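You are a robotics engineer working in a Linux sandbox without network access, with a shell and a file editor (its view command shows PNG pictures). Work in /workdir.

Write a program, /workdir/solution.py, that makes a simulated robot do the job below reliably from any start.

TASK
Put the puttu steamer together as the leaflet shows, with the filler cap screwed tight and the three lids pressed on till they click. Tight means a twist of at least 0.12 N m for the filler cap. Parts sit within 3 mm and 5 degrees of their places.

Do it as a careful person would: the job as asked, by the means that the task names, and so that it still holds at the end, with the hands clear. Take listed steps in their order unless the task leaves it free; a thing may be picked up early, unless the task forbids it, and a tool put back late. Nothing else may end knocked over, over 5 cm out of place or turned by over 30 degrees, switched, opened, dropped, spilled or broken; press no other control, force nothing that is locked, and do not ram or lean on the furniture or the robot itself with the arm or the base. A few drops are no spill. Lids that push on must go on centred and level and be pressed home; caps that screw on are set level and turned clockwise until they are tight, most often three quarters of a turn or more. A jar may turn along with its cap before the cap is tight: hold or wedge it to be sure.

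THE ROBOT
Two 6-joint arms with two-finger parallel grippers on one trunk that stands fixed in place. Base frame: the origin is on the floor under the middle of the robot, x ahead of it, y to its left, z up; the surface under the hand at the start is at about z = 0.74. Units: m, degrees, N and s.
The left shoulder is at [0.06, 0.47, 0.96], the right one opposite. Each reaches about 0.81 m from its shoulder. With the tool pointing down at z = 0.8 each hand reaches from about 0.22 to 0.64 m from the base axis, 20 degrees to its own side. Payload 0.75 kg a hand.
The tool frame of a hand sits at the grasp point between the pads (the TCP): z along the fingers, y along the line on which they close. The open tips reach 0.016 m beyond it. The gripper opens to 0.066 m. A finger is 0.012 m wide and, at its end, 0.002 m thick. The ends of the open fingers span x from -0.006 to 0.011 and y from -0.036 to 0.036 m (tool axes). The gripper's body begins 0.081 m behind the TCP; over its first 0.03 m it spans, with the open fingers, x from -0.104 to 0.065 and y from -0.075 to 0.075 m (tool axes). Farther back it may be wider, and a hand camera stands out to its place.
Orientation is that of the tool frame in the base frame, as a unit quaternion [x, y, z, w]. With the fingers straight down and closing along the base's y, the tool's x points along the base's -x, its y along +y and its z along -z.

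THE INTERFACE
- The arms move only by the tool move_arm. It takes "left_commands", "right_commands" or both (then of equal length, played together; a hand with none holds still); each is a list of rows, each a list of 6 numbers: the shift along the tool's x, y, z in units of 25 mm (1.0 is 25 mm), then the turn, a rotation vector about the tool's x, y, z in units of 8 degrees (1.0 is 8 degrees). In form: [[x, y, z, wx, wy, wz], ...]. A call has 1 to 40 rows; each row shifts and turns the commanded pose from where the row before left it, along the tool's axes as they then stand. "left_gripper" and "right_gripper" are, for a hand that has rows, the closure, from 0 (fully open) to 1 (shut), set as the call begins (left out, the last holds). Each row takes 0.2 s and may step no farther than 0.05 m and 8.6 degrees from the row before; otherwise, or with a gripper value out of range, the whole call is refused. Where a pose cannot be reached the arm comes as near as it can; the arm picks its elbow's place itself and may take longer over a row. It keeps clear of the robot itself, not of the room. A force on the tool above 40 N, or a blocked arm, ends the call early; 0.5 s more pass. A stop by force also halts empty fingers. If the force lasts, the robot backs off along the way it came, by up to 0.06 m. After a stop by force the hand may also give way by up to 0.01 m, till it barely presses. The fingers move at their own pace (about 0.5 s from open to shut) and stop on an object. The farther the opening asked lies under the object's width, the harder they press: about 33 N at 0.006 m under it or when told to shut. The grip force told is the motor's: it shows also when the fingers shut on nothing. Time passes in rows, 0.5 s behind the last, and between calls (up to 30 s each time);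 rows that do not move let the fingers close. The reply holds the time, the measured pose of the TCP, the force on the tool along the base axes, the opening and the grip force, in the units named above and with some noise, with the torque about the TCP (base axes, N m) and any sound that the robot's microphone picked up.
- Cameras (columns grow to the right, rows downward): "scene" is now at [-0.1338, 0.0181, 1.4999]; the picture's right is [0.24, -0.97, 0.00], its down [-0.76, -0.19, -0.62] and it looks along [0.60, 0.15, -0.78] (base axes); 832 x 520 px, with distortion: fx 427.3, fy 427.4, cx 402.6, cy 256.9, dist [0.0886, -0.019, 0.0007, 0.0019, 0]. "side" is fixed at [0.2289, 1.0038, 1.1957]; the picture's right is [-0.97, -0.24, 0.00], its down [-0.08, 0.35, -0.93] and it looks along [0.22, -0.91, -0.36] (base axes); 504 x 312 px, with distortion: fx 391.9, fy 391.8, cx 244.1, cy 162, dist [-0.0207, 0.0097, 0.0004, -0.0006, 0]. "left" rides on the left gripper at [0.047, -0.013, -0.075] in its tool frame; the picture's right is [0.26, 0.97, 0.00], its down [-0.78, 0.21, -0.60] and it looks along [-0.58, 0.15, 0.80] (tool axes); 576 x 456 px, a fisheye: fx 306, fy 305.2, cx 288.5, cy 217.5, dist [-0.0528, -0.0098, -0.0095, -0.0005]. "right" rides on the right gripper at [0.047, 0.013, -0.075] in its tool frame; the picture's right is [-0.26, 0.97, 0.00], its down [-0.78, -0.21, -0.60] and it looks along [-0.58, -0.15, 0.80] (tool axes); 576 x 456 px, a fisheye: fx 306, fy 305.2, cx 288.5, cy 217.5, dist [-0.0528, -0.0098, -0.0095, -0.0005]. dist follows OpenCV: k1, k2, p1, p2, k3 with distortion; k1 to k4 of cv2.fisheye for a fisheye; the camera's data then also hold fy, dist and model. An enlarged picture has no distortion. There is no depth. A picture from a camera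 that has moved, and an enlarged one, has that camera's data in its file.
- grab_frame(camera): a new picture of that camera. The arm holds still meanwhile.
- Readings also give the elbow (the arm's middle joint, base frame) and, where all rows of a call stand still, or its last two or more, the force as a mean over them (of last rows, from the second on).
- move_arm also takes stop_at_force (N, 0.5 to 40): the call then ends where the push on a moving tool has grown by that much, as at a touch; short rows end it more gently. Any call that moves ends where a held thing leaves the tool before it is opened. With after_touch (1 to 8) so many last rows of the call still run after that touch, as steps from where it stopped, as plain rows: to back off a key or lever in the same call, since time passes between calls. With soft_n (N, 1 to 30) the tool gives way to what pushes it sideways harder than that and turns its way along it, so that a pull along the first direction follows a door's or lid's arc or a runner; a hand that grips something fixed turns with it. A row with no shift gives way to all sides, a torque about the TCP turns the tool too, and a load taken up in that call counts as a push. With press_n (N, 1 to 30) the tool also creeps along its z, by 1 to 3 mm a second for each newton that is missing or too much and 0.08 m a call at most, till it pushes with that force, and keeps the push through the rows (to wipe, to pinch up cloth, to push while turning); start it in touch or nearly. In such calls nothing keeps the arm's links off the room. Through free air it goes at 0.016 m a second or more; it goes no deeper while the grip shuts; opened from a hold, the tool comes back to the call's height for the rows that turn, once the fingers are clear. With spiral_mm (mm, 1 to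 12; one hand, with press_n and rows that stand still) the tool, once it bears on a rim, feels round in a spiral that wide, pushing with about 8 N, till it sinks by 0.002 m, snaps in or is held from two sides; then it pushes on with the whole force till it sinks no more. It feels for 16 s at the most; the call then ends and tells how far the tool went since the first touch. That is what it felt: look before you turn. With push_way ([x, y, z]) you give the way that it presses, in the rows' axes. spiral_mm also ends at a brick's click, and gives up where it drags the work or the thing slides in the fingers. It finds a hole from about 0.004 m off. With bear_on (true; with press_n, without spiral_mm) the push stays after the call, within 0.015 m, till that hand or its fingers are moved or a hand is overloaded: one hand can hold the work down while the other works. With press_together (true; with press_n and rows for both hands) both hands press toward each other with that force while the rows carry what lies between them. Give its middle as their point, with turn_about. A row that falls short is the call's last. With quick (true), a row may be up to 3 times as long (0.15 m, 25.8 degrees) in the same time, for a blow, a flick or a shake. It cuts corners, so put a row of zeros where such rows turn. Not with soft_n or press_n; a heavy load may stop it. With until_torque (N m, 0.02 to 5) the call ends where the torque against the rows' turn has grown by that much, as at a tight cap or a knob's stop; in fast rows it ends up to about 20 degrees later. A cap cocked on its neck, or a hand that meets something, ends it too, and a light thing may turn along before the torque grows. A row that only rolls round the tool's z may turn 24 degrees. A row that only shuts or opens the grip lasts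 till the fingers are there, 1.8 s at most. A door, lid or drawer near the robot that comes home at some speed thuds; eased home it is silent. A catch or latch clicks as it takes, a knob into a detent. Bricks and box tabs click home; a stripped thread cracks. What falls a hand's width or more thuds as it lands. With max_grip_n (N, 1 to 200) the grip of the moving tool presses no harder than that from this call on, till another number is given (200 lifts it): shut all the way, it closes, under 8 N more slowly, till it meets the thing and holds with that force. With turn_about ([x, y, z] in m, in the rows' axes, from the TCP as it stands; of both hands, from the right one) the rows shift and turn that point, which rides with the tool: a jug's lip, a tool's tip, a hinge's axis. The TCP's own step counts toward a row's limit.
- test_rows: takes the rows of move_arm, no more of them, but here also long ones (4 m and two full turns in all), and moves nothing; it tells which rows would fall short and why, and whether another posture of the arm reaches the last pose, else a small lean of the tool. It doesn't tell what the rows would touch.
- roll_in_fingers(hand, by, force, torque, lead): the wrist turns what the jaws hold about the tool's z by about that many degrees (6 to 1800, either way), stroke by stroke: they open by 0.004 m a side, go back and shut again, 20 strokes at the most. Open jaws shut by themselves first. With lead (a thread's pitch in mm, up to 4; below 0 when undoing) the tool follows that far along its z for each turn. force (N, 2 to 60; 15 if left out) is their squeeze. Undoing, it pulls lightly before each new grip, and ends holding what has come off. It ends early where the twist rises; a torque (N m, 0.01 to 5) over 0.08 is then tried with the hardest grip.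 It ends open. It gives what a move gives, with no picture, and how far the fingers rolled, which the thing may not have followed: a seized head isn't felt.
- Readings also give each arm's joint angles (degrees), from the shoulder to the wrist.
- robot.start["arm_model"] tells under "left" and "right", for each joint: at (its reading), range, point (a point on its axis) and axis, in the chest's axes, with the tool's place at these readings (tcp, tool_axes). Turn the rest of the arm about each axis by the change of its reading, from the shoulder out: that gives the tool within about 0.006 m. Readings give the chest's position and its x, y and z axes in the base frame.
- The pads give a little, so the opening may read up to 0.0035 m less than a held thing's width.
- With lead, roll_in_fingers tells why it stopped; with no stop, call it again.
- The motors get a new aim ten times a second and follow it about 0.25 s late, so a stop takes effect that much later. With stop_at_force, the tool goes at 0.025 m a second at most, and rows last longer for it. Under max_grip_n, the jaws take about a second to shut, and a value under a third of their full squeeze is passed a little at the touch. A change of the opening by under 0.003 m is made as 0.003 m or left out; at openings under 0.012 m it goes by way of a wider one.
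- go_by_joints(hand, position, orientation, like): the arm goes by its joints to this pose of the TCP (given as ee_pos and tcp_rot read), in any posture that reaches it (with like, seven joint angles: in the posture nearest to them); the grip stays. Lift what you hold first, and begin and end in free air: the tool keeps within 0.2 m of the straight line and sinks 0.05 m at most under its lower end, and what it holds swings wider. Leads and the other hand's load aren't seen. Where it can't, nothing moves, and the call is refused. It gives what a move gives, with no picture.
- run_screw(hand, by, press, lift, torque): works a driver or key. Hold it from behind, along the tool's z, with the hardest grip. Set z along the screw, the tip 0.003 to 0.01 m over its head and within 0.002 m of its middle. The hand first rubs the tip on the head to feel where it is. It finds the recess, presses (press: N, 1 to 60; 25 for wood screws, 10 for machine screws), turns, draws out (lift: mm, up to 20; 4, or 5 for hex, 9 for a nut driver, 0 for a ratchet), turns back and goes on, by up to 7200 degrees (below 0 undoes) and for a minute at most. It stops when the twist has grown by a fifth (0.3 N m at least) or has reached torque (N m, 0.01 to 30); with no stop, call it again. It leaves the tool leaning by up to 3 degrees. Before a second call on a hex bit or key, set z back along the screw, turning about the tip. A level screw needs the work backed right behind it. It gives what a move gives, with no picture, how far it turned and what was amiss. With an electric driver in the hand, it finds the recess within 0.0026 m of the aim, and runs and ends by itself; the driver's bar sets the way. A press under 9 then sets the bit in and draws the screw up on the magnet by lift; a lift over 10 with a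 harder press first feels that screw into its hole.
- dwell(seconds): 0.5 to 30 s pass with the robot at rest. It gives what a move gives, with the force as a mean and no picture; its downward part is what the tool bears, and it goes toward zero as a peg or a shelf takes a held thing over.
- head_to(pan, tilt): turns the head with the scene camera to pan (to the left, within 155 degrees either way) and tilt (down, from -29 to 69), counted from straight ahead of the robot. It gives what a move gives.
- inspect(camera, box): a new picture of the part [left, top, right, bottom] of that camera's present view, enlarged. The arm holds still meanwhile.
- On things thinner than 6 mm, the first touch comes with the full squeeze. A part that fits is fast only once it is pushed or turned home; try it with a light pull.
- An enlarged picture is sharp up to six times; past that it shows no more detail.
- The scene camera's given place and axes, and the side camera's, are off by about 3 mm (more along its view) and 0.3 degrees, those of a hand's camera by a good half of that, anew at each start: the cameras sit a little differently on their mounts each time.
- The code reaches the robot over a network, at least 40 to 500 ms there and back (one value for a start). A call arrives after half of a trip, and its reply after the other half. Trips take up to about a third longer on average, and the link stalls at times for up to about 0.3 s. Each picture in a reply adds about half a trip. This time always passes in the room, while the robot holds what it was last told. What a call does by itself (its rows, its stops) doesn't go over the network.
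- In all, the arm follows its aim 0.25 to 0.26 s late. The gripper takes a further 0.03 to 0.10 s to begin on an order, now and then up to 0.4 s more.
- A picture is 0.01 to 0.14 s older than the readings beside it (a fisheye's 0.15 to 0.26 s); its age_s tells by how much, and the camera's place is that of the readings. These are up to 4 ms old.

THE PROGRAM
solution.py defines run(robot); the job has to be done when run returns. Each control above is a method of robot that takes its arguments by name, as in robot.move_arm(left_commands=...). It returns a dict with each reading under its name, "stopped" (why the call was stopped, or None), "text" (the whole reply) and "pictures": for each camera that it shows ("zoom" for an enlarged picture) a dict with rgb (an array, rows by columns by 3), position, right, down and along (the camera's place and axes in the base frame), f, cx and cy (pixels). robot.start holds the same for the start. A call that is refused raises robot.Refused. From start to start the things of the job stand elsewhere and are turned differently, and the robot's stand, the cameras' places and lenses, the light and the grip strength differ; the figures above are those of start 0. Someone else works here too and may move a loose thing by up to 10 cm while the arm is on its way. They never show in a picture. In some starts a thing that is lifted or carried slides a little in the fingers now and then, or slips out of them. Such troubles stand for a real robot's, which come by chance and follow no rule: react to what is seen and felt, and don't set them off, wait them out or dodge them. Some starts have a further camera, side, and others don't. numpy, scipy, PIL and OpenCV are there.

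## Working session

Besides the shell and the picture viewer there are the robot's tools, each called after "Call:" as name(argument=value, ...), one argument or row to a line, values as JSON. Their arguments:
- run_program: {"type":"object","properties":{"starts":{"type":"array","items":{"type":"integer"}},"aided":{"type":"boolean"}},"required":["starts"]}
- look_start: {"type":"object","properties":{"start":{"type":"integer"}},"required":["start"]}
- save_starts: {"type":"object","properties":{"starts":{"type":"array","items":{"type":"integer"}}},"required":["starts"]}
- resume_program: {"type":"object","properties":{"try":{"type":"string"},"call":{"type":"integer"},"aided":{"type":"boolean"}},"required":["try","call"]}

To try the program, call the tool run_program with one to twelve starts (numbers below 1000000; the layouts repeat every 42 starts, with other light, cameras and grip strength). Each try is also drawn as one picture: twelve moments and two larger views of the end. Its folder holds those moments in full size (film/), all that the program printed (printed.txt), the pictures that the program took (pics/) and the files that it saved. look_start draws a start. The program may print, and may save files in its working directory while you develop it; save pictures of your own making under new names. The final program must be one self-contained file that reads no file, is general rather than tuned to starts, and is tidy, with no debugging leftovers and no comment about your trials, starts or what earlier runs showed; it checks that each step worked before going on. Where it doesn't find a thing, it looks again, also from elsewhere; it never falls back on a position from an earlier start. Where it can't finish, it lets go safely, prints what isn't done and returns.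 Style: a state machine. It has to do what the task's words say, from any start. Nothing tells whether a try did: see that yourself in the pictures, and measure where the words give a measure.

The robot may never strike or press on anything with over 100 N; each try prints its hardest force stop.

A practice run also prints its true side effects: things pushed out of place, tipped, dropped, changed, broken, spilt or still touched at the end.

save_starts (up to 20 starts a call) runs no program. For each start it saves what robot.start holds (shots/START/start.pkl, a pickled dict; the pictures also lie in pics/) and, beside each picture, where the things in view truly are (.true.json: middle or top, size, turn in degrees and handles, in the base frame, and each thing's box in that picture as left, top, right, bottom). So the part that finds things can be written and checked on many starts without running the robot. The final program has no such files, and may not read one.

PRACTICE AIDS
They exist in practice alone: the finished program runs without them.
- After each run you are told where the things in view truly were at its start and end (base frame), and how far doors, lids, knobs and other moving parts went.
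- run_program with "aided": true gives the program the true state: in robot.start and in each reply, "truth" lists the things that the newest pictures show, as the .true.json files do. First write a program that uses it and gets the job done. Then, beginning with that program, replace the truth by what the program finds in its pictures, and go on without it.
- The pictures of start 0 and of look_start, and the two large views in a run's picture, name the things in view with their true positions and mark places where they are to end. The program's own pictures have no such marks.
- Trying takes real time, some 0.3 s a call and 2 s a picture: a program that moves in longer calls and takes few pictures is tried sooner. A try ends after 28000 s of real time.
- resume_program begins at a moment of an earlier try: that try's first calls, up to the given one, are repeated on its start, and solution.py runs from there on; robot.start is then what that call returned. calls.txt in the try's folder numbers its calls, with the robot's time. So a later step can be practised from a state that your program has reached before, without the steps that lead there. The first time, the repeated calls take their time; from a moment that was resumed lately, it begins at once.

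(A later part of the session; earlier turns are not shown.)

```bash
cd /workdir && sed -n 305,372p src/70_job.py; echo ------; cat src/60_plan.py
```

```text
        grid = np.array([(x, y, scene.board.pos[2]) for x, y in itertools.product(*(np.arange(*ends, 0.015) for ends in WORK_AREA))
                         if cv2.pointPolygonTest(self.board_area, (x, y), True) > 0.012])
        others = [other for other in scene.parts if other is not part]
        room = np.min([norm((grid - other.pos)[:, :2]) - RADIUS[other.kind] * MM for other in others], 0) - RADIUS[part.kind] * MM
        shade = np.max([other.skin[:, 2].max() - grid[:, 2] - norm((grid - other.pos)[:, :2]) for other in others], 0)
        costs = np.maximum(norm(grid - scene.left.shoulder) - 0.56, 0) + np.maximum(norm(grid - arm.shoulder) - 0.6, 0) \
            + 2 * np.maximum(0.05 - room, 0) + np.maximum(shade, 0) + np.where(room > 0.012, 0, np.inf)
        if shunned:
            costs += 3 * np.maximum(0.14 - norm(grid - shunned.pos), 0)
        places = []
        for k in np.argsort(costs):
            if len(places) < 10 and np.isfinite(costs[k]) and all(norm(grid[k] - other) > 0.025 for other in places):
                places.append(grid[k])
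        return [Seat(scene.board, apply(inverse(scene.board.T), place) / MM, 0.003, 0, 0.005, ANY_YAW) for place in places]

    def relay(self, arm, part, seat):
        """A plan for an arm to stand a part where the left arm can take it well."""
        planner, left, was, best = self.planner, self.scene.left, part.local, None
        if norm((part.pos - arm.shoulder)[:2]) > norm((part.pos - left.shoulder)[:2]) + 0.06:
            return None
        for tried, spot in enumerate(self.free_spots(arm, part)):
            if best and tried >= 3:
                break
            first = planner.transfer(arm, part, spot)
            part.local = pose(spot.offset * MM)
            second = first and planner.transfer(left, part, seat)
            part.local = was
            if second and (not best or second[0] + 0.3 * first[0] + 2 < best[0]):
                best = second[0] + 0.3 * first[0] + 2, arm, part, spot, first[1]
        return best

    def make_room(self):
        """Stand the loose part that most hems in the wanted one somewhere else."""
        scene, wanted = self.scene, self.part
        loose = [part for part in scene.parts if part.parent is scene.board and part.kind != "pot" and part is not wanted]

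        def still_hemmed_in(without):
            scene.parts.remove(without)
            ways = any(self.planner.ways_to_take(arm, wanted, lean) for arm in scene.arms for lean in GRIPS[wanted.kind].leans)
            scene.parts.append(without)
            return not ways

        for part in sorted(sorted(loose, key=lambda part: norm(part.pos - wanted.pos) - part.extent)[:4], key=still_hemmed_in):
            for arm in sorted(scene.arms, key=lambda arm: norm(part.pos - arm.shoulder)):
                for spot in self.free_spots(arm, part, wanted):
                    plan = self.planner.transfer(arm, part, spot)
                    if plan:
                        self.arm, self.part, self.seat, self.way = arm, part, spot, plan[1]
                        return self.approach
        return self.review

    def approach(self):
        """Bring the open hand over the part and see exactly where that is."""
        arm, part = self.arm, self.part
        arm.set_opening(GRIPS[part.kind].opening * MM)
        self.travel(arm, self.way.q[-1])
        part.loosen(spread((1, 1, 0.1), 0.05))
        if not self.scene.look([part], arm, head=False):
            self.scene.doubted.add(part)
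            raise Trouble(f"the {part.kind} is not where it was")
        if self.scene.doubted and self.troubles[self.step] < 2:
            raise Trouble("something has been moved")
        return self.regrip if self.threaded else self.grasp

    def grasp(self):
        arm, part = self.arm, self.part
        tool = presented(part)[0] @ pose(rot=spin(2, self.way.yaw)) @ inverse(hold_for(part.kind, self.way.lean))
        arm.go_straight([shifted(tool, (hover(tool, part.top) - 0.012) * UP), shifted(tool, 0.0005 * UP)], 0.045)
------
# ---------------------------------------------------------------- planning grips and ways

# How each part is held: that point along the finger lies at that height on the part, with the tips no lower than
# floor (mm); the opening before and the force; the leans of the tool to choose from, best first (degrees; below 0
# the camera is on the upper side, from where it sees down through the part).
Grip = namedtuple("Grip", "pad height floor width opening force leans")
GRIPS = {
    "plate": Grip(4, 27, 13, 18, 34, 40, (0, 10, -10, 20, -20)),
    "cap": Grip(8, 9.5, 2, 25.8, 42, 30, (0, -15, 15, 30, -30)),
    "ring": Grip(14, 6.9, 1.2, 5.7, 18, 200, (0, -10, 10, -20, 20, 30)),
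    "tube": Grip(0, 135, 100, 50, 66, 25, (-30, -38, -22, -46, 20, 30, 40, 50)),
    "sleeve": Grip(2, 37, 15, 59.6, 66, 15, (-30, -22, -38, -46, 20, 30, 40, 50)),
    "sieve": Grip(5, 118, 100, 10.8, 32, 25, (-30, -38, -46, -54, 30, 40, 50, 60)),
    "lid": Grip(8, 21, 11.5, 15.8, 34, 40, (-20, -30, 10, 20, 30, -40, 40, 50)),
}
# What fits closely is hooked on: held askew with its low side beyond the rim, drawn against that and then swung down.
# For each stage: its height over the rim, its shift toward the high side (mm) and its tilt (degrees).
HOOKS = {
    "ring": [(14, -4.5, 22), (3, -4.5, 22), (2, 0.5, 22), (-4.6, 0.5, 2)],
    "sleeve": [(16, -5, 22), (4.5, -5, 22), (4.5, 4, 22), (-8, 4, 3), (-14, 0, 0)],
    "lid": [(16, -5, 22), (4.5, -5, 22), (4.5, 3, 22), (-4, 3, 0), (-4, 0, 0)],
}
HOVER = 0.03
RING_WALL = 25.1
Seat = namedtuple("Seat", "holder offset stroke spare within yaws")
Way = namedtuple("Way", "cost lean yaw q short")
ANY_YAW = np.radians(np.arange(0, 360, 10))


def hold_for(kind, lean):
    """The part's pose in the tool's frame when it is held with that lean."""
    grip, lean = GRIPS[kind], np.radians(lean)
    height = max(grip.height, grip.floor + (16 - grip.pad) * np.cos(lean) + 6 * abs(np.sin(lean)))
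    aside = {"cap": (0, 0), "ring": (2, -RING_WALL)}.get(kind, (2, 0))  # the cap on the wrist's axis, the soft ring by its wall
    return pose(np.r_[aside, grip.pad] * MM) @ inverse(pose(UP * height * MM, spin(1, np.pi - lean)))


def presented(part):
    """The pose in which the fingers take a part, and the turns about its axis to choose from."""
    if part.kind != "ring" or part.axis[2] > 0.98 or not isinstance(part.parent, Part):
        return part.T, ANY_YAW
    high = unit(-part.axis * (1, 1, 0))  # a ring that hangs on a nozzle is taken by its high side, and the pinch levels it
    tilt = 0.14 * (high @ unit(part.parent.pos - part.pos) > 0.2)  # away from the cap
    rot = turn(tilt * np.cross(high, UP)) @ np.column_stack([np.cross(high, UP), high, UP])
    pinched = part.middle + RING_WALL * MM * swing(UP, part.axis) @ high
    pinched[2] = max(pinched[2] - 0.002, part.parent.at(NOZZLE_TOP - 0.6 + 10 * tilt)[2])
    return pose(pinched - rot @ (0, RING_WALL, HEIGHT["ring"] / 2) * MM, rot), np.radians([0, 8, -8, 16, -16])


def bare(hold):
    """How much of a held part stands out below the fingertips (mm)."""
    return apply(inverse(hold), FINGERTIPS)[2] / MM


def strain(q):
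    """A cost for postures near a limit or a singularity; infinite for those that won't do."""
    degrees = np.degrees(q)
    cost = (np.maximum(40 - degrees[..., 2], 0) / 15) ** 2 + (np.maximum(30 - degrees[..., 4], 0) / 12) ** 2 \
        + (degrees[..., 3] / 40) ** 2 + abs(degrees[..., 5]) / 2000 + (np.maximum(abs(degrees[..., 5]) - 160, 0) / 12) ** 2
    return np.where(within_range(q, 5) & (degrees[..., 2] > 15) & (degrees[..., 4] > 10), cost, np.inf)


class Planner:
    def __init__(self, scene):
        self.scene, self.failed = scene, []

    def distance(self, points, parts, most=0.03):
        """For each set of points, how near it comes to the parts."""
        least = np.full(len(points), most)
        low, high = points.min((0, 1)), points.max((0, 1))
        for part in parts:
            middle, reach = part.middle, part.extent + most
            if norm(middle - np.clip(middle, low, high)) < reach:
                close = ((points - middle) ** 2).sum(-1) < reach ** 2
                if close.any():
                    np.minimum.at(least, np.nonzero(close)[0], part.distance(points[close]))
        return least

    def clearance(self, arm, q, gap, held=None, hold=None, met=()):
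        """At each posture, how near the arm and what it holds come to other things, and the hand to what is to be met."""
        tools = arm.tool(q)
        places = arm.chain(q + arm.play(q))[0]
        forearm = places[:, 3, None] + np.linspace(0, 1, 12)[:, None] * (places[:, 2] - places[:, 3])[:, None]
        hand = apply(tools, np.vstack([finger_points(gap), BODY_POINTS]))
        load = [apply(tools @ hold, SKIN[held.kind])] if held else []
        parts = [part for part in self.scene.parts if part is not held]
        others, touched = [part for part in parts if part not in met], [part for part in parts if part in met]
        ground = min([self.scene.board.pos[2]] + [part.skin[:, 2].min() for part in touched])
        wide = [self.distance(points, others) for points in [hand] + load] + [self.distance(forearm, parts, 0.08) - 0.045]
        if not met:
            wide += [points[..., 2].min(1) - ground for points in [hand] + load]
        return np.min(wide, 0), np.minimum(self.distance(hand, touched), hand[..., 2].min(1) - ground + 0.002)

    def ways(self, arm, target, hold, yaws, heights, check, lean=None, tries=7):
        """The best few ways to have a part, held so, at the target and at the heights above it."""
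        tools = target @ pose(rot=spin(2, yaws)) @ inverse(hold)
        q = arm.solve(shifted(tools[:, None], heights[:, None] * UP))
        costs = strain(q).max(1) + np.where(abs(np.diff(q, axis=1)).max((1, 2)) < 1, 0, np.inf)
        for failed in self.failed:
            costs += 1.5 * (abs(q[:, -1] - failed).max(1) < 0.25)
        found, order = [], np.argsort(costs)
        for k in np.r_[order[::3], order[1::3], order[2::3]] if lean == 0 or lean is None else order:
            if np.isfinite(costs[k]) and sum(way.cost < costs[k] + 1 for way in found) < tries:
                cost, short = check(q[k])
                if np.isfinite(cost):
                    found.append(Way(costs[k] + cost, lean, yaws[k], q[k], short))
        return sorted(found, key=lambda way: way.cost)

    def ways_to_take(self, arm, part, lean):
        hung = part.kind == "ring" and isinstance(part.parent, Part)
        met = part.stack + self.scene.all("cap") * hung

        def check(q):
            wide, close = self.clearance(arm, q, GRIPS[part.kind].opening * MM, met=met)
            return (crowding(wide.min()) if wide.min() > 0.004 and close.min() > -0.001 * hung else np.inf), 0.0

        (target, yaws), hold = presented(part), hold_for(part.kind, lean)
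        return self.ways(arm, target, hold, yaws, np.array([0, 0.3, 0.6, 1]) * hover(target @ inverse(hold), part.top), check, lean)

    def met_at(self, seat):
        """What bears a seat, and what is already on its axis."""
        bearers, at = getattr(seat.holder, "stack", [seat.holder]), seat_pose(seat)[:3, 3]
        return bearers + [part for part in self.scene.parts if norm((part.pos - at)[:2]) < 0.01]

    def hooking(self, arm, part, hold, seat, tool, margin):
        """The cost and the tool's poses of the best way to hook a part on, from where the tool holds it level on the rim."""
        level, best = tool @ hold, (np.inf, None)
        inward = unit((arm.shoulder - level[:3, 3]) * (1, 1, 0))
        for high in [unit(tool[:3, 1] * (1, 1, 0))] if part.kind == "ring" else [inward, -inward]:
            tools = np.array([pose(level[:3, 3] + (max(up, -bare(hold) - 0.4) * UP + aside * high) * MM,
                                   turn(np.radians(tilt) * np.cross(high, UP)) @ level[:3, :3])
                              for up, aside, tilt in HOOKS[part.kind]]) @ inverse(hold)
            q = arm.solve(tools)
            if within_range(q, 1 + 4 * margin).all() and abs(q - arm.solve(tool)).max() < 0.9:
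                wide = self.clearance(arm, q, GRIPS[part.kind].width * MM, part, hold, self.met_at(seat))[0].min()
                cost = min(strain(q).max(), 50) + crowding(wide)
                if wide > 0.001 + 0.003 * margin and cost < best[0]:
                    best = cost, tools
        return best

    def ways_to_seat(self, arm, part, hold, seat, lean=None):
        heights = np.r_[np.arange(0, seat.stroke, 0.006 if seat.spare else 0.012), seat.stroke + np.array([0, 0.6]) * HOVER]
        if part.kind == "ring" and seat.spare:
            heights = heights[-2:]
        met, hooked = self.met_at(seat), part.kind in HOOKS and seat.holder is not self.scene.board

        def check(q):
            wide, close = self.clearance(arm, q, min(OPEN, (GRIPS[part.kind].width + 6) * MM), part, hold, met)
            stop = np.nonzero((wide < 0.004) | (close < {"sieve": 0.0025, "ring": -0.002}.get(part.kind, 0.0005)))[0].max(initial=-1) + 1
            if stop == len(heights) or heights[stop] > seat.spare:
                return np.inf, 0.0
            tool = arm.tool(q[0])
            if not within_range(arm.solve(shifted(tool, UP * hover(tool, apply(tool @ hold, UP * HEIGHT[part.kind] * MM)[2]))), 3):
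                return np.inf, 0.0
            hooking = self.hooking(arm, part, hold, seat, arm.tool(q[-2]), 1)[0] if hooked else 0
            return crowding(wide[stop:]).mean() + (heights[stop] - heights[0]) / 0.012 + 0.3 * hooking, heights[stop]

        return self.ways(arm, seat_pose(seat), hold, seat.yaws, heights, check, lean)

    def transfer(self, arm, part, seat):
        """The best pair of ways to take the part and to seat it, with their cost; None if there is none."""
        best = None
        for rank, lean in enumerate(GRIPS[part.kind].leans):
            if best and best[0] < 0.5 * rank + 1:
                break
            takes = self.ways_to_take(arm, part, lean)
            seats = takes and self.ways_to_seat(arm, part, hold_for(part.kind, lean), seat._replace(yaws=ANY_YAW), lean)
            for take, put in itertools.product(takes, seats):
                askew = abs(wrapped(put.yaw - take.yaw - seat.yaws)).min()
                cost = 0.5 * rank + take.cost + put.cost + ((take.q[0, 5] - put.q[0, 5]) / 2) ** 2 + (askew / 0.15) ** 2
                if not best or cost < best[0]:
                    best = cost, take, put
        return best

    def viewpoints(self, arm, target, distances):
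        """Postures from which a hand's camera looks down at a point."""
        def check(q):
            room = self.clearance(arm, q, OPEN)[0].min()
            return (crowding(room) if room > 0.015 else np.inf), 0.0

        for distance, lean in itertools.product(distances, np.radians([0, -20, 20, 40])):
            ways = self.ways(arm, pose(target), pose((-0.02, 0, distance), spin(1, np.pi - lean)), ANY_YAW, np.array([0, 0.01]), check)
            if ways:
                return [way.q[0] for way in ways]
        return []

    def route(self, arm, goal):
        """Postures that lead from the present one to the goal, well clear of everything, and the room at any posture."""
        hold = arm.load and inverse(arm.T) @ arm.load.T

        def room(q):
            return self.clearance(arm, q, arm.gap, arm.load, hold)[0]

        ends = np.array([arm.q, goal])
        rooms, tips = room(ends), arm.tool(ends)[:, :3, 3]

        def toll(q):
            tools, left = arm.tool(q), room(q)
            allowed = np.minimum((rooms - 0.002 + 0.06 * norm(tools[:, None, :3, 3] - tips)).min(1), 0.018)
            upright = not arm.load or (tools @ hold)[:, 2, 2] > min(0.8, arm.load.axis[2] - 0.15)
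            return np.where(upright & (left >= allowed), 1 + crowding(left - 0.01), np.inf)

        def detours(q, rises, sides):
            shifts = [spin(2, q[0]) @ (-back, aside, up) for up in rises for back in (0, 0.05, 0.11, 0.19) for aside in sides]
            found = arm.solve(shifted(arm.tool(q), np.array(shifts)))
            return found[np.isfinite(strain(found)) & (abs(found - q).max(1) < 1.8)]

        for sides in ((0,), (0, 0.04, -0.04, 0.1, -0.1)):
            nodes = np.vstack([ends] + [detours(q, (0.005, 0.025, 0.05, 0.09, 0.15, 0.23), sides) for q in ends]
                              + [detours(ends.mean(0), (0.08, 0.16, 0.24), sides)])
            way = cheapest_way(nodes[np.isfinite(toll(nodes)) | (np.arange(len(nodes)) < 2)], toll)
            if way is not None:
                return way, room
        raise Trouble(f"no free way for the {arm.name} arm")


def cheapest_way(nodes, toll):
    """The cheapest way from the first posture to the second by way of the others; toll is a length's cost at a posture."""
    lengths = norm((nodes[:, None] - nodes) * (0.55, 0.55, 0.4, 0.15, 0.25, 0.1)) + 1e-6
    extra = 0.01 * (np.minimum(toll(nodes), 10) - 1)
    costs, checked = 1.1 * lengths + 0.06 + extra + extra[:, None], set()
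    for _ in range(600):
        before = dijkstra(costs, indices=1, return_predecessors=True)[1]
        if before[0] < 0:
            break
        route = [0]
        while route[-1] != 1:
            route.append(before[route[-1]])
        unchecked = set(zip(route, route[1:])) - checked
        if not unchecked:
            return nodes[route[1:]]
        for i, j in unchecked:
            shares = (1 - np.cos(np.linspace(0, np.pi, 5 + int(lengths[i, j] / 0.012)))) / 2
            tolls = toll(nodes[i] + shares[:, None] * (nodes[j] - nodes[i]))
            costs[i, j] = costs[j, i] = 0.06 + lengths[i, j] * np.diff(shares) @ (tolls[1:] + tolls[:-1]) / 2
            checked |= {(i, j), (j, i)}
    return None


def hover(tool, top):
    """How far a tool has to rise from its grip for the fingertips to be well above that height."""
    return max(1.2 * HOVER, top + 0.04 - tool[2, 3])


def crowding(room):
    return (np.maximum(0.02 - room, 0) / 0.008) ** 2


def seat_pose(seat):
    return seat.holder.T @ pose(np.asarray(seat.offset) * MM)
```

```bash
cd /workdir && cat src/40_arm.py; echo -----; cat src/20_parts.py
```

```text
# ---------------------------------------------------------------- the arms

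UPPER_ARM, FOREARM, HAND = 0.30594, 0.3, 0.1998
ELBOW_BEND = np.radians(11.31)
JOINT_RANGE = np.radians([[-175, 175], [-92.7, 81.3], [-9.3, 166.7], [-175, 175], [-105, 126], [-175, 175]])
OPEN = 0.066
BRISK = 0.2  # m/s; faster moves need quick rows
CAMERA_ON_LEFT_HAND = pose((0.0471, -0.0128, -0.0745), spin(2, np.radians(-14.83)) @ spin(1, np.radians(-36.65)) @ spin(2, np.pi / 2))
STIFFNESS = np.array([63.0, 370.0, 330.0, 15.0, 55.0, 15.0])  # N m per radian
FRICTION = np.radians([0.14, 0.68, 0.38, 0.15, 0.24, 0.14])  # how far a moving joint trails its aim
LOADED = np.radians([0.0, 0.066, 0.0, 0.0, 0.0, 0.0])  # and how much farther per N m of weight beyond 8
SAG = np.radians([0.0, 0.112, 0.02, 0.78, 0.42, 0.0])  # how far it hangs under its aim, per N m of weight
DROOP = np.radians([0.0, 0.0, 0.22, 0.0, 0.05, 0.0])  # and with no weight
CREEP = np.array([5.0, 22.0, 20.0])  # s in which the first three joints creep up to an aim within their friction

# A finger's sections (z, x from, x to, thickness) and the boxes of the gripper's body (x, y, z ranges), mm in tool axes.
FINGER = np.array([(16, -4, 8, 2), (-15, -14, 18, 13), (-42, -23, 27, 23), (-55, -25, 35, 26), (-80, -22, 24, 26)])
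FINGERTIPS = np.array([2, 0, 16]) * MM
BODY = [((-33, 33), (-75, 75), (-125, -81)), ((-35, 35), (-50, 50), (-215, -125)),
        ((25, 67), (-33, 33), (-115, -72)), ((-104, -25), (-30, 30), (-140, -83))]


def finger_pieces(gap):
    """The corners of convex pieces that make up the two fingers, in the tool's frame."""
    sections = [np.array([(x * MM, side * (gap / 2 + y * MM), z * MM) for x in (x0, x1) for y in (0, thick)])
                for side in (1, -1) for z, x0, x1, thick in FINGER]
    return [np.linspace(sections[k], sections[k + 1], 7) for k in range(len(sections) - 1) if k != len(FINGER) - 1]


def finger_points(gap):
    corners = np.concatenate(finger_pieces(gap))
    return np.concatenate([corners, (corners[:, :2] + corners[:, 2:]) / 2], 1).reshape(-1, 3)


def box_points(box):
    grid = np.stack(np.meshgrid(*(np.linspace(low, high, (high - low) // 15 + 2) for low, high in box)), -1).reshape(-1, 3)
    return grid[((grid == grid.min(0)) | (grid == grid.max(0))).any(1)] * MM


BODY_POINTS = np.vstack([box_points(box) for box in BODY])


class Arm:
    """One arm. Its angles q are those that the motors read; T is where the tool truly is thought to be."""

    def __init__(self, robot, belief, name):
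        self.robot, self.belief, self.name = robot, belief, name
        self.side = 1 if name == "left" else -1
        self.shoulder = np.round(np.add(robot.start["arm_model"][name]["point"][1], robot.start["chest position"]), 3)
        self.slot = belief.slot(13)
        belief.cov[self.slot, self.slot] = np.diag(np.r_[np.radians([1.2, 0.8, 0.8, 2.5, 1.2, 2.5, 0.04, 0.06, 0.4, 0.6]), [0.5 * MM] * 3] ** 2)
        self.read(robot.start)
        self.aim = self.q.copy()
        self.bias, self.closure, self.sure = -DROOP, 0.0, False
        self.load, self.parked, self.heard = None, False, ""
        mirror = np.diag([1, self.side, 1, 1]) @ CAMERA_ON_LEFT_HAND @ np.diag([self.side, 1, 1, 1])
        self.camera = Frame(belief)
        self.camera.put(self, self.T @ mirror, spread(1.5, 0.2))

    # -- geometry

    def chain(self, q):
        """For true angles: each joint's place and axis, and the tool's pose."""
        place, rot, places, axes = self.shoulder + 0 * q[..., :3], np.eye(3), [], []
        for k, (axis, length) in enumerate(zip((2, 1, 1, 2, 1, 2), (0, UPPER_ARM, FOREARM, 0, 0, HAND))):
            rot = rot @ spin(axis, q[..., k])
            places.append(place)
            axes.append(rot[..., axis])
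            place = place + length * rot[..., 2]
        return np.stack(places, -2), np.stack(axes, -2), pose(place, rot)

    def angles(self, T):
        """The true angles for tool poses, with the elbow up; NaN where the arm is too short."""
        wrist = T[..., :3, 3] - HAND * T[..., :3, 2] - self.shoulder
        way, span = np.arctan2(wrist[..., 1], wrist[..., 0]), norm(wrist)
        cosine = (span ** 2 - UPPER_ARM ** 2 - FOREARM ** 2) / (2 * UPPER_ARM * FOREARM)
        elbow = np.arccos(np.where(abs(cosine) < 1, cosine, np.nan))
        lean = np.arccos(wrist[..., 2] / span) - np.arctan2(FOREARM * np.sin(elbow), UPPER_ARM + FOREARM * np.cos(elbow))
        rest = np.swapaxes(spin(2, way) @ spin(1, lean + elbow), -1, -2) @ T[..., :3, :3]
        return np.stack([way, lean, elbow, np.arctan2(rest[..., 1, 2], rest[..., 0, 2]),
                         np.arccos(np.clip(rest[..., 2, 2], -1, 1)), np.arctan2(rest[..., 2, 1], -rest[..., 2, 0])], -1)

    def jacobian(self, q):
        places, axes, T = self.chain(q)
        return np.hstack([np.cross(axes, T[:3, 3] - places), axes]).T

    def weight_torques(self, q):
        places, axes, T = self.chain(q)
        masses = ((places[..., 2, :], 0.9, 1), (places[..., 3, :], 1.0, 2), (T[..., :3, 3] - 0.12 * T[..., :3, 2], 0.9, 4))
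        return sum((np.cross(at[..., None, :] - places, -9.8 * mass * UP) * axes).sum(-1) * (np.arange(6) <= last)
                   for at, mass, last in masses)

    def play(self, q):
        """By how much the true angles differ from those that are read."""
        error = self.belief.x[self.slot]
        return error[:6] + self.weight_torques(q) * np.r_[0, error[6:10], 0]

    def tool(self, q):
        return shifted(self.chain(q + self.play(q))[2], self.belief.x[self.slot][10:])

    def solve(self, T):
        """The readings at which the tool truly is at T."""
        true = self.angles(shifted(T, -self.belief.x[self.slot][10:]))
        return true - self.play(true - self.play(true))

    @property
    def T(self):
        key = self.q.tobytes() + self.belief.x[self.slot].tobytes()
        if key != self.known[0]:
            self.known = key, self.tool(self.q)
        return self.known[1]

    @property
    def pos(self):
        return self.T[:3, 3]

    def slope(self):
        jacobian, out = self.jacobian(self.q + self.play(self.q)), np.zeros((6, len(self.belief.x)))
        out[:, self.slot] = np.hstack([jacobian, (jacobian * self.weight_torques(self.q))[:, 1:5], np.eye(6, 3)])
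        return out

    # -- motion

    def read(self, reply):
        mine = {key[len(self.name) + 1:]: value for key, value in reply.items() if key.startswith(self.name + "_")}
        q = np.radians(np.delete(mine["joint angles"], 2)) * (-self.side, 1, 1, -self.side, 1, -self.side)
        q[1:3] += ELBOW_BEND, -ELBOW_BEND
        told = pose(mine["ee_pos"], Rotation.from_quat(mine["tcp_rot"]).as_matrix())
        weighted = self.jacobian(q).T * (25, 25, 25, 1, 1, 1)
        self.q = q + np.linalg.solve(weighted @ self.jacobian(q) + np.eye(6), weighted @ twist_between(self.chain(q)[2], told))
        self.gap, self.force, self.torque = mine["finger_gap"], np.array(mine["contact_force"]), np.array(mine["ft_torque"])
        self.known = None, None

    def call(self, control, **arguments):
        reply = getattr(self.robot, control)(**arguments)
        self.read(reply)
        self.heard += str(reply.get("heard", ""))
        self.belief.cov[self.slot, self.slot] += np.diag(np.r_[np.radians([0.006] * 3 + [0.012] * 3), [0] * 4, [0.05 * MM] * 3] ** 2)
        return reply

    def take_over(self):
        """In free air: make sure of the pose that the motors aim at, which rows only change relatively."""
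        self.aim = self.q + self.hang(self.q)
        T = self.chain(self.aim)[2]
        self.call("go_by_joints", hand=self.name, position=T[:3, 3].tolist(),
                  orientation=Rotation.from_matrix(T[:3, :3]).as_quat().tolist())
        self.sure = True

    def send(self, aims, **options):
        """Give the motors these angles, one set a row."""
        options[self.name + "_gripper"] = self.closure
        for first in range(0, len(aims), 40):
            poses = self.chain(np.vstack([self.aim, aims[first:first + 40]]))[2]
            steps = [inverse(before) @ after for before, after in zip(poses, poses[1:])]
            options[self.name + "_commands"] = [np.r_[step[:3, 3] / 0.025, np.degrees(rotvec(step[:3, :3])) / 8].tolist()
                                                for step in steps]
            reply = self.call("move_arm", **options)
            before, self.aim = self.aim, np.array(aims[first:first + 40][-1])
            if reply["stopped"] and "until_torque" in options:
                self.aim, self.sure = np.r_[before[:5], self.q[5] + self.torque[2] / STIFFNESS[5]], False
                break
            if reply["stopped"]:
                self.aim, self.sure = self.q + self.hang(self.q), False
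                raise Trouble(f"the {self.name} arm was stopped: {reply['stopped']}")
        return reply

    def hang(self, q):
        """The lead at which no joint is strained."""
        return self.bias - SAG * self.weight_torques(q)

    def friction(self, q):
        return FRICTION + LOADED * (abs(self.weight_torques(q)) - 8)

    def pressing(self, q, force):
        """The aim at which the tool, held up at the posture q, pushes straight down with that force."""
        lead = -force * self.jacobian(q)[2] / STIFFNESS
        return q + self.hang(q) + lead + np.clip(4 * lead, -FRICTION, FRICTION)

    def relax(self):
        self.send([self.q + self.hang(self.q)] * 2)

    def roll_to(self, angle, pace, **options):
        """Turn the last joint alone to that angle, by pace degrees a row."""
        goal = np.r_[self.aim[:5], np.radians(angle)]
        rows = int(np.ceil(abs(angle - np.degrees(self.aim[5])) / pace))
        return self.send(np.vstack([np.linspace(self.aim, goal, rows + 1)[1:], goal]), **options)

    def dip(self, angle):
        """Sink by the shoulder alone, which strays less than a move of all joints."""
        start, lead = self.q + self.hang(self.q), np.eye(6)[1] * self.friction(self.q)
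        goal = start + np.eye(6)[1] * angle
        self.send(np.vstack([np.linspace(start + lead, goal + lead, 5), goal + lead, goal + lead, goal]))

    def paced(self, path, speed, room):
        """Postures along a path, one a row, that start and end gently and are slow where there is little room."""
        fine = np.vstack([np.linspace(a, b, 12 + int(abs(b - a).max() / 0.02))[:-1] for a, b in zip(path, path[1:])] + [path[-1]])
        poses = self.chain(fine)[2]
        turned = np.arccos(np.clip(((poses[1:, :3, :3] * poses[:-1, :3, :3]).sum((1, 2)) - 1) / 2, -1, 1))
        rows = np.maximum(norm(np.diff(poses[:, :3, 3], axis=0)) / (0.2 * speed), turned / (0.33 if speed > BRISK else min(0.12, 2.5 * speed)))
        if room:
            rows /= np.clip(minimum_filter1d(room(fine[1:]), 7) / 0.03, 0.45, 1) ** 2
        clock = np.r_[0, np.cumsum(rows + 1e-9)]
        count = np.arange(1, np.ceil(clock[-1] + 1.2) + 1)
        times = np.cumsum(np.minimum(1, 0.45 * np.minimum(count, count[::-1])))
        return np.column_stack([np.interp(times * clock[-1] / times[-1], clock, joint) for joint in fine.T])

    def follow(self, legs, speed, free=True, room=None):
        """Go along these legs of readings, leading each joint by its friction, and come to rest unstrained."""
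        path = self.q[None]
        for leg in legs:
            path = np.vstack([path, self.paced(np.vstack([path[-1], leg]), speed, room)])
        steps = np.diff(path, axis=0)
        way = np.sign(steps) * (np.ptp(path, axis=0) > 0.4 * FRICTION.min())
        aims = path[1:] + self.hang(path[1:]) + way * self.friction(path[1:])
        first = np.linspace(self.aim, aims[0] - steps[0], 2 + int(abs(aims[0] - steps[0] - self.aim).max() / 0.03))[1:]
        self.send(np.vstack([first, aims, aims[-1], aims[-1], path[-1] + self.hang(path[-1])]), quick=speed > BRISK)
        note("followed", speed, free, *np.degrees([path[-1], path[-1] - self.q, steps.sum(0), steps[-1], aims[-1] - self.q, self.bias]))
        if free:
            moved = abs(steps[-3:].sum(0)) > 1.5 * FRICTION
            self.bias += 0.25 * moved * np.clip(path[-1] - self.q, -0.01, 0.01)

    def legs(self, *goals):
        """Legs of readings that take the tool straight from here to each of these poses in turn; None if it can't."""
        legs = []
        for start, goal in zip((self.T,) + goals, goals):
            twist = twist_between(start, goal)
            shares = np.linspace(0, 1, 2 + int(norm(twist[:3]) / 0.01 + norm(twist[3:]) / 0.05))[1:]
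            legs.append(self.solve(np.array([pose(start[:3, 3] + s * twist[:3], turn(s * twist[3:]) @ start[:3, :3]) for s in shares])))
        path = np.vstack([self.q] + legs)
        return legs if within_range(path[1:], 0.5).all() and abs(np.diff(path, axis=0)).max() < 1 else None

    def go_straight(self, goals, speed, free=True):
        legs = self.legs(*goals)
        if not legs:
            raise Trouble(f"the {self.name} arm doesn't reach there")
        self.follow(legs, speed, free)

    def settle(self, point, goal, across, along):
        """Bring a point of the tool's frame that near to the goal, across and in height."""
        boost, friction, leeway = np.ones(3), self.friction(self.q)[:3], np.array([across, across, along])
        for _ in range(8):
            now, before = apply(self.T, point), self.q[:3]
            miss = (goal - now) / leeway
            if norm(miss) < 1:
                break
            slope = carried(self.jacobian(self.q), now - self.pos)[:3, :3] / leeway[:, None]
            step = np.linalg.pinv(slope * (1, 0, 1)) @ miss  # the shoulder only moves by jumps, so do without it if that will do
            if norm(slope @ step - miss) > 0.7:
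                step = np.linalg.solve(slope, miss)
            jump = abs(step) > FRICTION[:3] * (0.5, 0.05, 0.5)
            lead = np.where(jump, step + np.sign(step) * friction * boost, 0.85 * np.clip(step * CREEP / 2, -friction, friction))
            rest = self.q + self.hang(self.q)
            self.send([rest + np.pad(lead, (0, 3))] * (4 if jump.any() else 11) + [rest + np.pad(step, (0, 3))])
            note("settle", miss * leeway / MM, np.degrees(step), np.degrees(lead), np.degrees(self.q[:3] - before))
            boost = np.where(jump & ((self.q[:3] - before) * step < 0.4 * step ** 2), boost + 0.25, 1)

    def pause(self, rows, **options):
        return self.send([self.aim] * rows, **options)

    def set_opening(self, gap):
        """The fingers go there during the next move."""
        self.closure = float(np.clip(1 - gap / OPEN, 0, 1))

    def open_to(self, gap):
        self.set_opening(gap)
        self.pause(1)

    def shut(self, force):
        self.closure, self.heard = 1.0, ""
        self.pause(5 if force < 8 else 2, max_grip_n=force)


def within_range(q, margin):
    return ((q > JOINT_RANGE[:, 0] + np.radians(margin)) & (q < JOINT_RANGE[:, 1] - np.radians(margin))).all(-1)


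-----
# ---------------------------------------------------------------- the parts (mm, from the middle of each foot)

NOZZLES, NOZZLE_TOP = 52 * heading(np.radians([0.0, 120.0, 240.0])), 30.4


def rim(r, z, at=(0, 0, 0), weight=1.0):
    """A circular edge."""
    return ("rim", r, z, z, np.array(at, float), weight)


def wall(r, low, high, at=(0, 0, 0), weight=1.0):
    """The two sides of a cylinder, as seen from the eye."""
    return ("wall", r, low, high, np.array(at, float), weight)


def solid(inner, outer, low, high, at=(0, 0, 0)):
    """A hollow cylinder that hides what is behind it and that the hands must not hit."""
    return (at[0], at[1], inner, outer, low, high)


EDGES = {
    "pot": [rim(85, 85), rim(72.6, 84.6)],
    "plate": [rim(86.9, 9.9), wall(9, 12, 35), rim(9, 36.5, weight=0.5)]
    + [edge for at in NOZZLES for edge in
       (rim(4.65, 30.5, at, 2.0), rim(19.5, 30.4, at, 0.6), rim(21.5, 28.4, at, 0.6), rim(21.5, 10.3, at, 0.4))],
    "cap": [rim(12.5, 14), wall(12.9, 1, 13), rim(12.9, 0.5, weight=0.5)],
    "ring": [rim(28, 7), rim(22.3, 6.9), rim(27.9, 0.3, weight=0.6)],
    "tube": [rim(23.4, 150, weight=1.5), wall(25, 48, 148), wall(25, 2, 42, weight=0.5), rim(28.2, 44.7, weight=0.7),
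             rim(25, 0, weight=0.4)],
    "sleeve": [rim(26, 49.8, weight=1.5), rim(29.6, 48), wall(29.8, 3, 47), rim(29.8, 2.2, weight=0.6)],
    "sieve": [rim(21, 2.4, weight=1.5), wall(1.3, 10, 105, weight=0.7), wall(5.4, 111, 122), rim(5.4, 110.2),
              rim(4.2, 124.3, weight=0.5)],
    "lid": [rim(27, 8.6), rim(27.5, 0, weight=0.5), wall(7.9, 18, 24), rim(7.9, 17), rim(7.2, 25.2, weight=0.7)],
}
SOLIDS = {
    "pot": [solid(73, 85, 83, 85), solid(84, 93, 28, 58), solid(72, 84, 10, 72), solid(0, 62, 0, 10)],
    "plate": [solid(0, 87, 7, 10), solid(0, 9, 10, 36.5), solid(0, 5.7, 36, 44.6)]
    + [solid(0, 21.5, 10, 28.5, at) for at in NOZZLES] + [solid(0, 19.5, 28, 30.4, at) for at in NOZZLES],
    "cap": [solid(0, 12.8, 0, 14)],
    "ring": [solid(22.3, 28, 0, 7)],
    "tube": [solid(23.2, 25, 0, 150), solid(23.2, 28.2, 42.5, 45)],
    "sleeve": [solid(26, 29.8, 0, 49)],
    "sieve": [solid(0, 21, 0, 2.5), solid(0, 1.5, 2, 110), solid(0, 5.4, 110, 124)],
    "lid": [solid(0, 27.4, 0, 8.6), solid(0, 5, 8, 17), solid(0, 7.8, 17, 25)],
}
HEIGHT = {kind: max(body[5] for body in bodies) for kind, bodies in SOLIDS.items()}
RADIUS = {kind: max(body[3] for body in bodies) for kind, bodies in SOLIDS.items()}
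SKIN = {kind: np.vstack([(x, y, z) + outer * heading(np.linspace(0, 2 * np.pi, 4 + int(outer / 2), endpoint=False))
                         for x, y, _, outer, low, high in bodies
                         for z in np.linspace(low, high, 2 + int((high - low) / 15))]) * MM
        for kind, bodies in SOLIDS.items()}
COUNT = {"pot": 1, "plate": 1, "cap": 1, "ring": 3, "tube": 3, "sleeve": 3, "sieve": 3, "lid": 3}


class Part(Frame):
    """One part of the steamer."""

    def __init__(self, belief, kind):
        super().__init__(belief)
        self.kind = kind

    def at(self, height):
        """The point on its axis at that height in mm."""
        return apply(self.T, UP * height * MM)

    @property
    def stack(self):
        """Itself and the parts that bear it."""
        return [self] + (self.parent.stack if isinstance(self.parent, Part) else [])

    @property
    def middle(self):
        return self.at(HEIGHT[self.kind] / 2)

    @property
    def extent(self):
        return np.hypot(RADIUS[self.kind], HEIGHT[self.kind] / 2) * MM

    @property
    def skin(self):
        return apply(self.T, SKIN[self.kind])

    @property
    def top(self):
        return self.skin[:, 2].max()

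    def outline(self, eye, step):
        """Points on its edges, some step mm apart, with their directions and weights."""
        T = self.T
        eye = apply(inverse(T), eye) / MM
        points, ways, weights = [], [], []
        for shape, r, low, high, at, weight in EDGES[self.kind]:
            if shape == "rim":
                out = heading(np.linspace(0, 2 * np.pi, int(np.clip(2 * np.pi * r / step, 12, 120)), endpoint=False))
                z, way = np.full(len(out), low), np.cross(UP, out)
            else:
                dx, dy = (eye - at)[:2]
                if np.hypot(dx, dy) < 1.3 * r:
                    continue
                n = int(np.clip((high - low) / step, 3, 30))
                out = heading(np.arctan2(dy, dx) + np.arccos(r / np.hypot(dx, dy)) * np.repeat([1, -1], n))
                z, way = np.tile(np.linspace(low, high, n), 2), np.tile(UP, (2 * n, 1))
            points.append(at + r * out + z[:, None] * UP)
            ways.append(way)
            weights.append(np.full(len(z), weight))
        return apply(T, np.vstack(points) * MM), np.vstack(ways) @ T[:3, :3].T, np.hstack(weights)

    def hides(self, points, eye):
        """Which of the points it hides from the eye."""
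        back = inverse(self.T)
        p = apply(back, points) / MM
        ray = apply(back, eye) / MM - p + 1e-9
        hidden = np.zeros(len(p), bool)
        for x, y, inner, outer, low, high in SOLIDS[self.kind]:
            ends = np.clip([(low + 0.7 - p[:, 2]) / ray[:, 2], (high - 0.7 - p[:, 2]) / ray[:, 2]], 0, 1)
            first, last = ends.min(0), ends.max(0)
            q, d = p[:, :2] - (x, y), ray[:, :2]
            nearest = np.clip(-(q * d).sum(1) / (d * d).sum(1), first, last)
            near, one, other = (norm(q + t[:, None] * d) for t in (nearest, first, last))
            hidden |= (last > first) & (near < outer - 0.6) & (np.maximum(one, other) > inner + 0.6)
        return hidden

    def distance(self, points):
        """How far each point is from it (m)."""
        p = apply(inverse(self.T), points) / MM
        gaps = []
        for x, y, inner, outer, low, high in SOLIDS[self.kind]:
            r, z = np.hypot(p[..., 0] - x, p[..., 1] - y), p[..., 2]
            across, along = np.maximum(inner - r, r - outer), np.maximum(low - z, z - high)
            gaps.append(np.hypot(np.maximum(across, 0), np.maximum(along, 0)) + np.minimum(np.maximum(across, along), 0))
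        return np.min(gaps, 0) * MM
```

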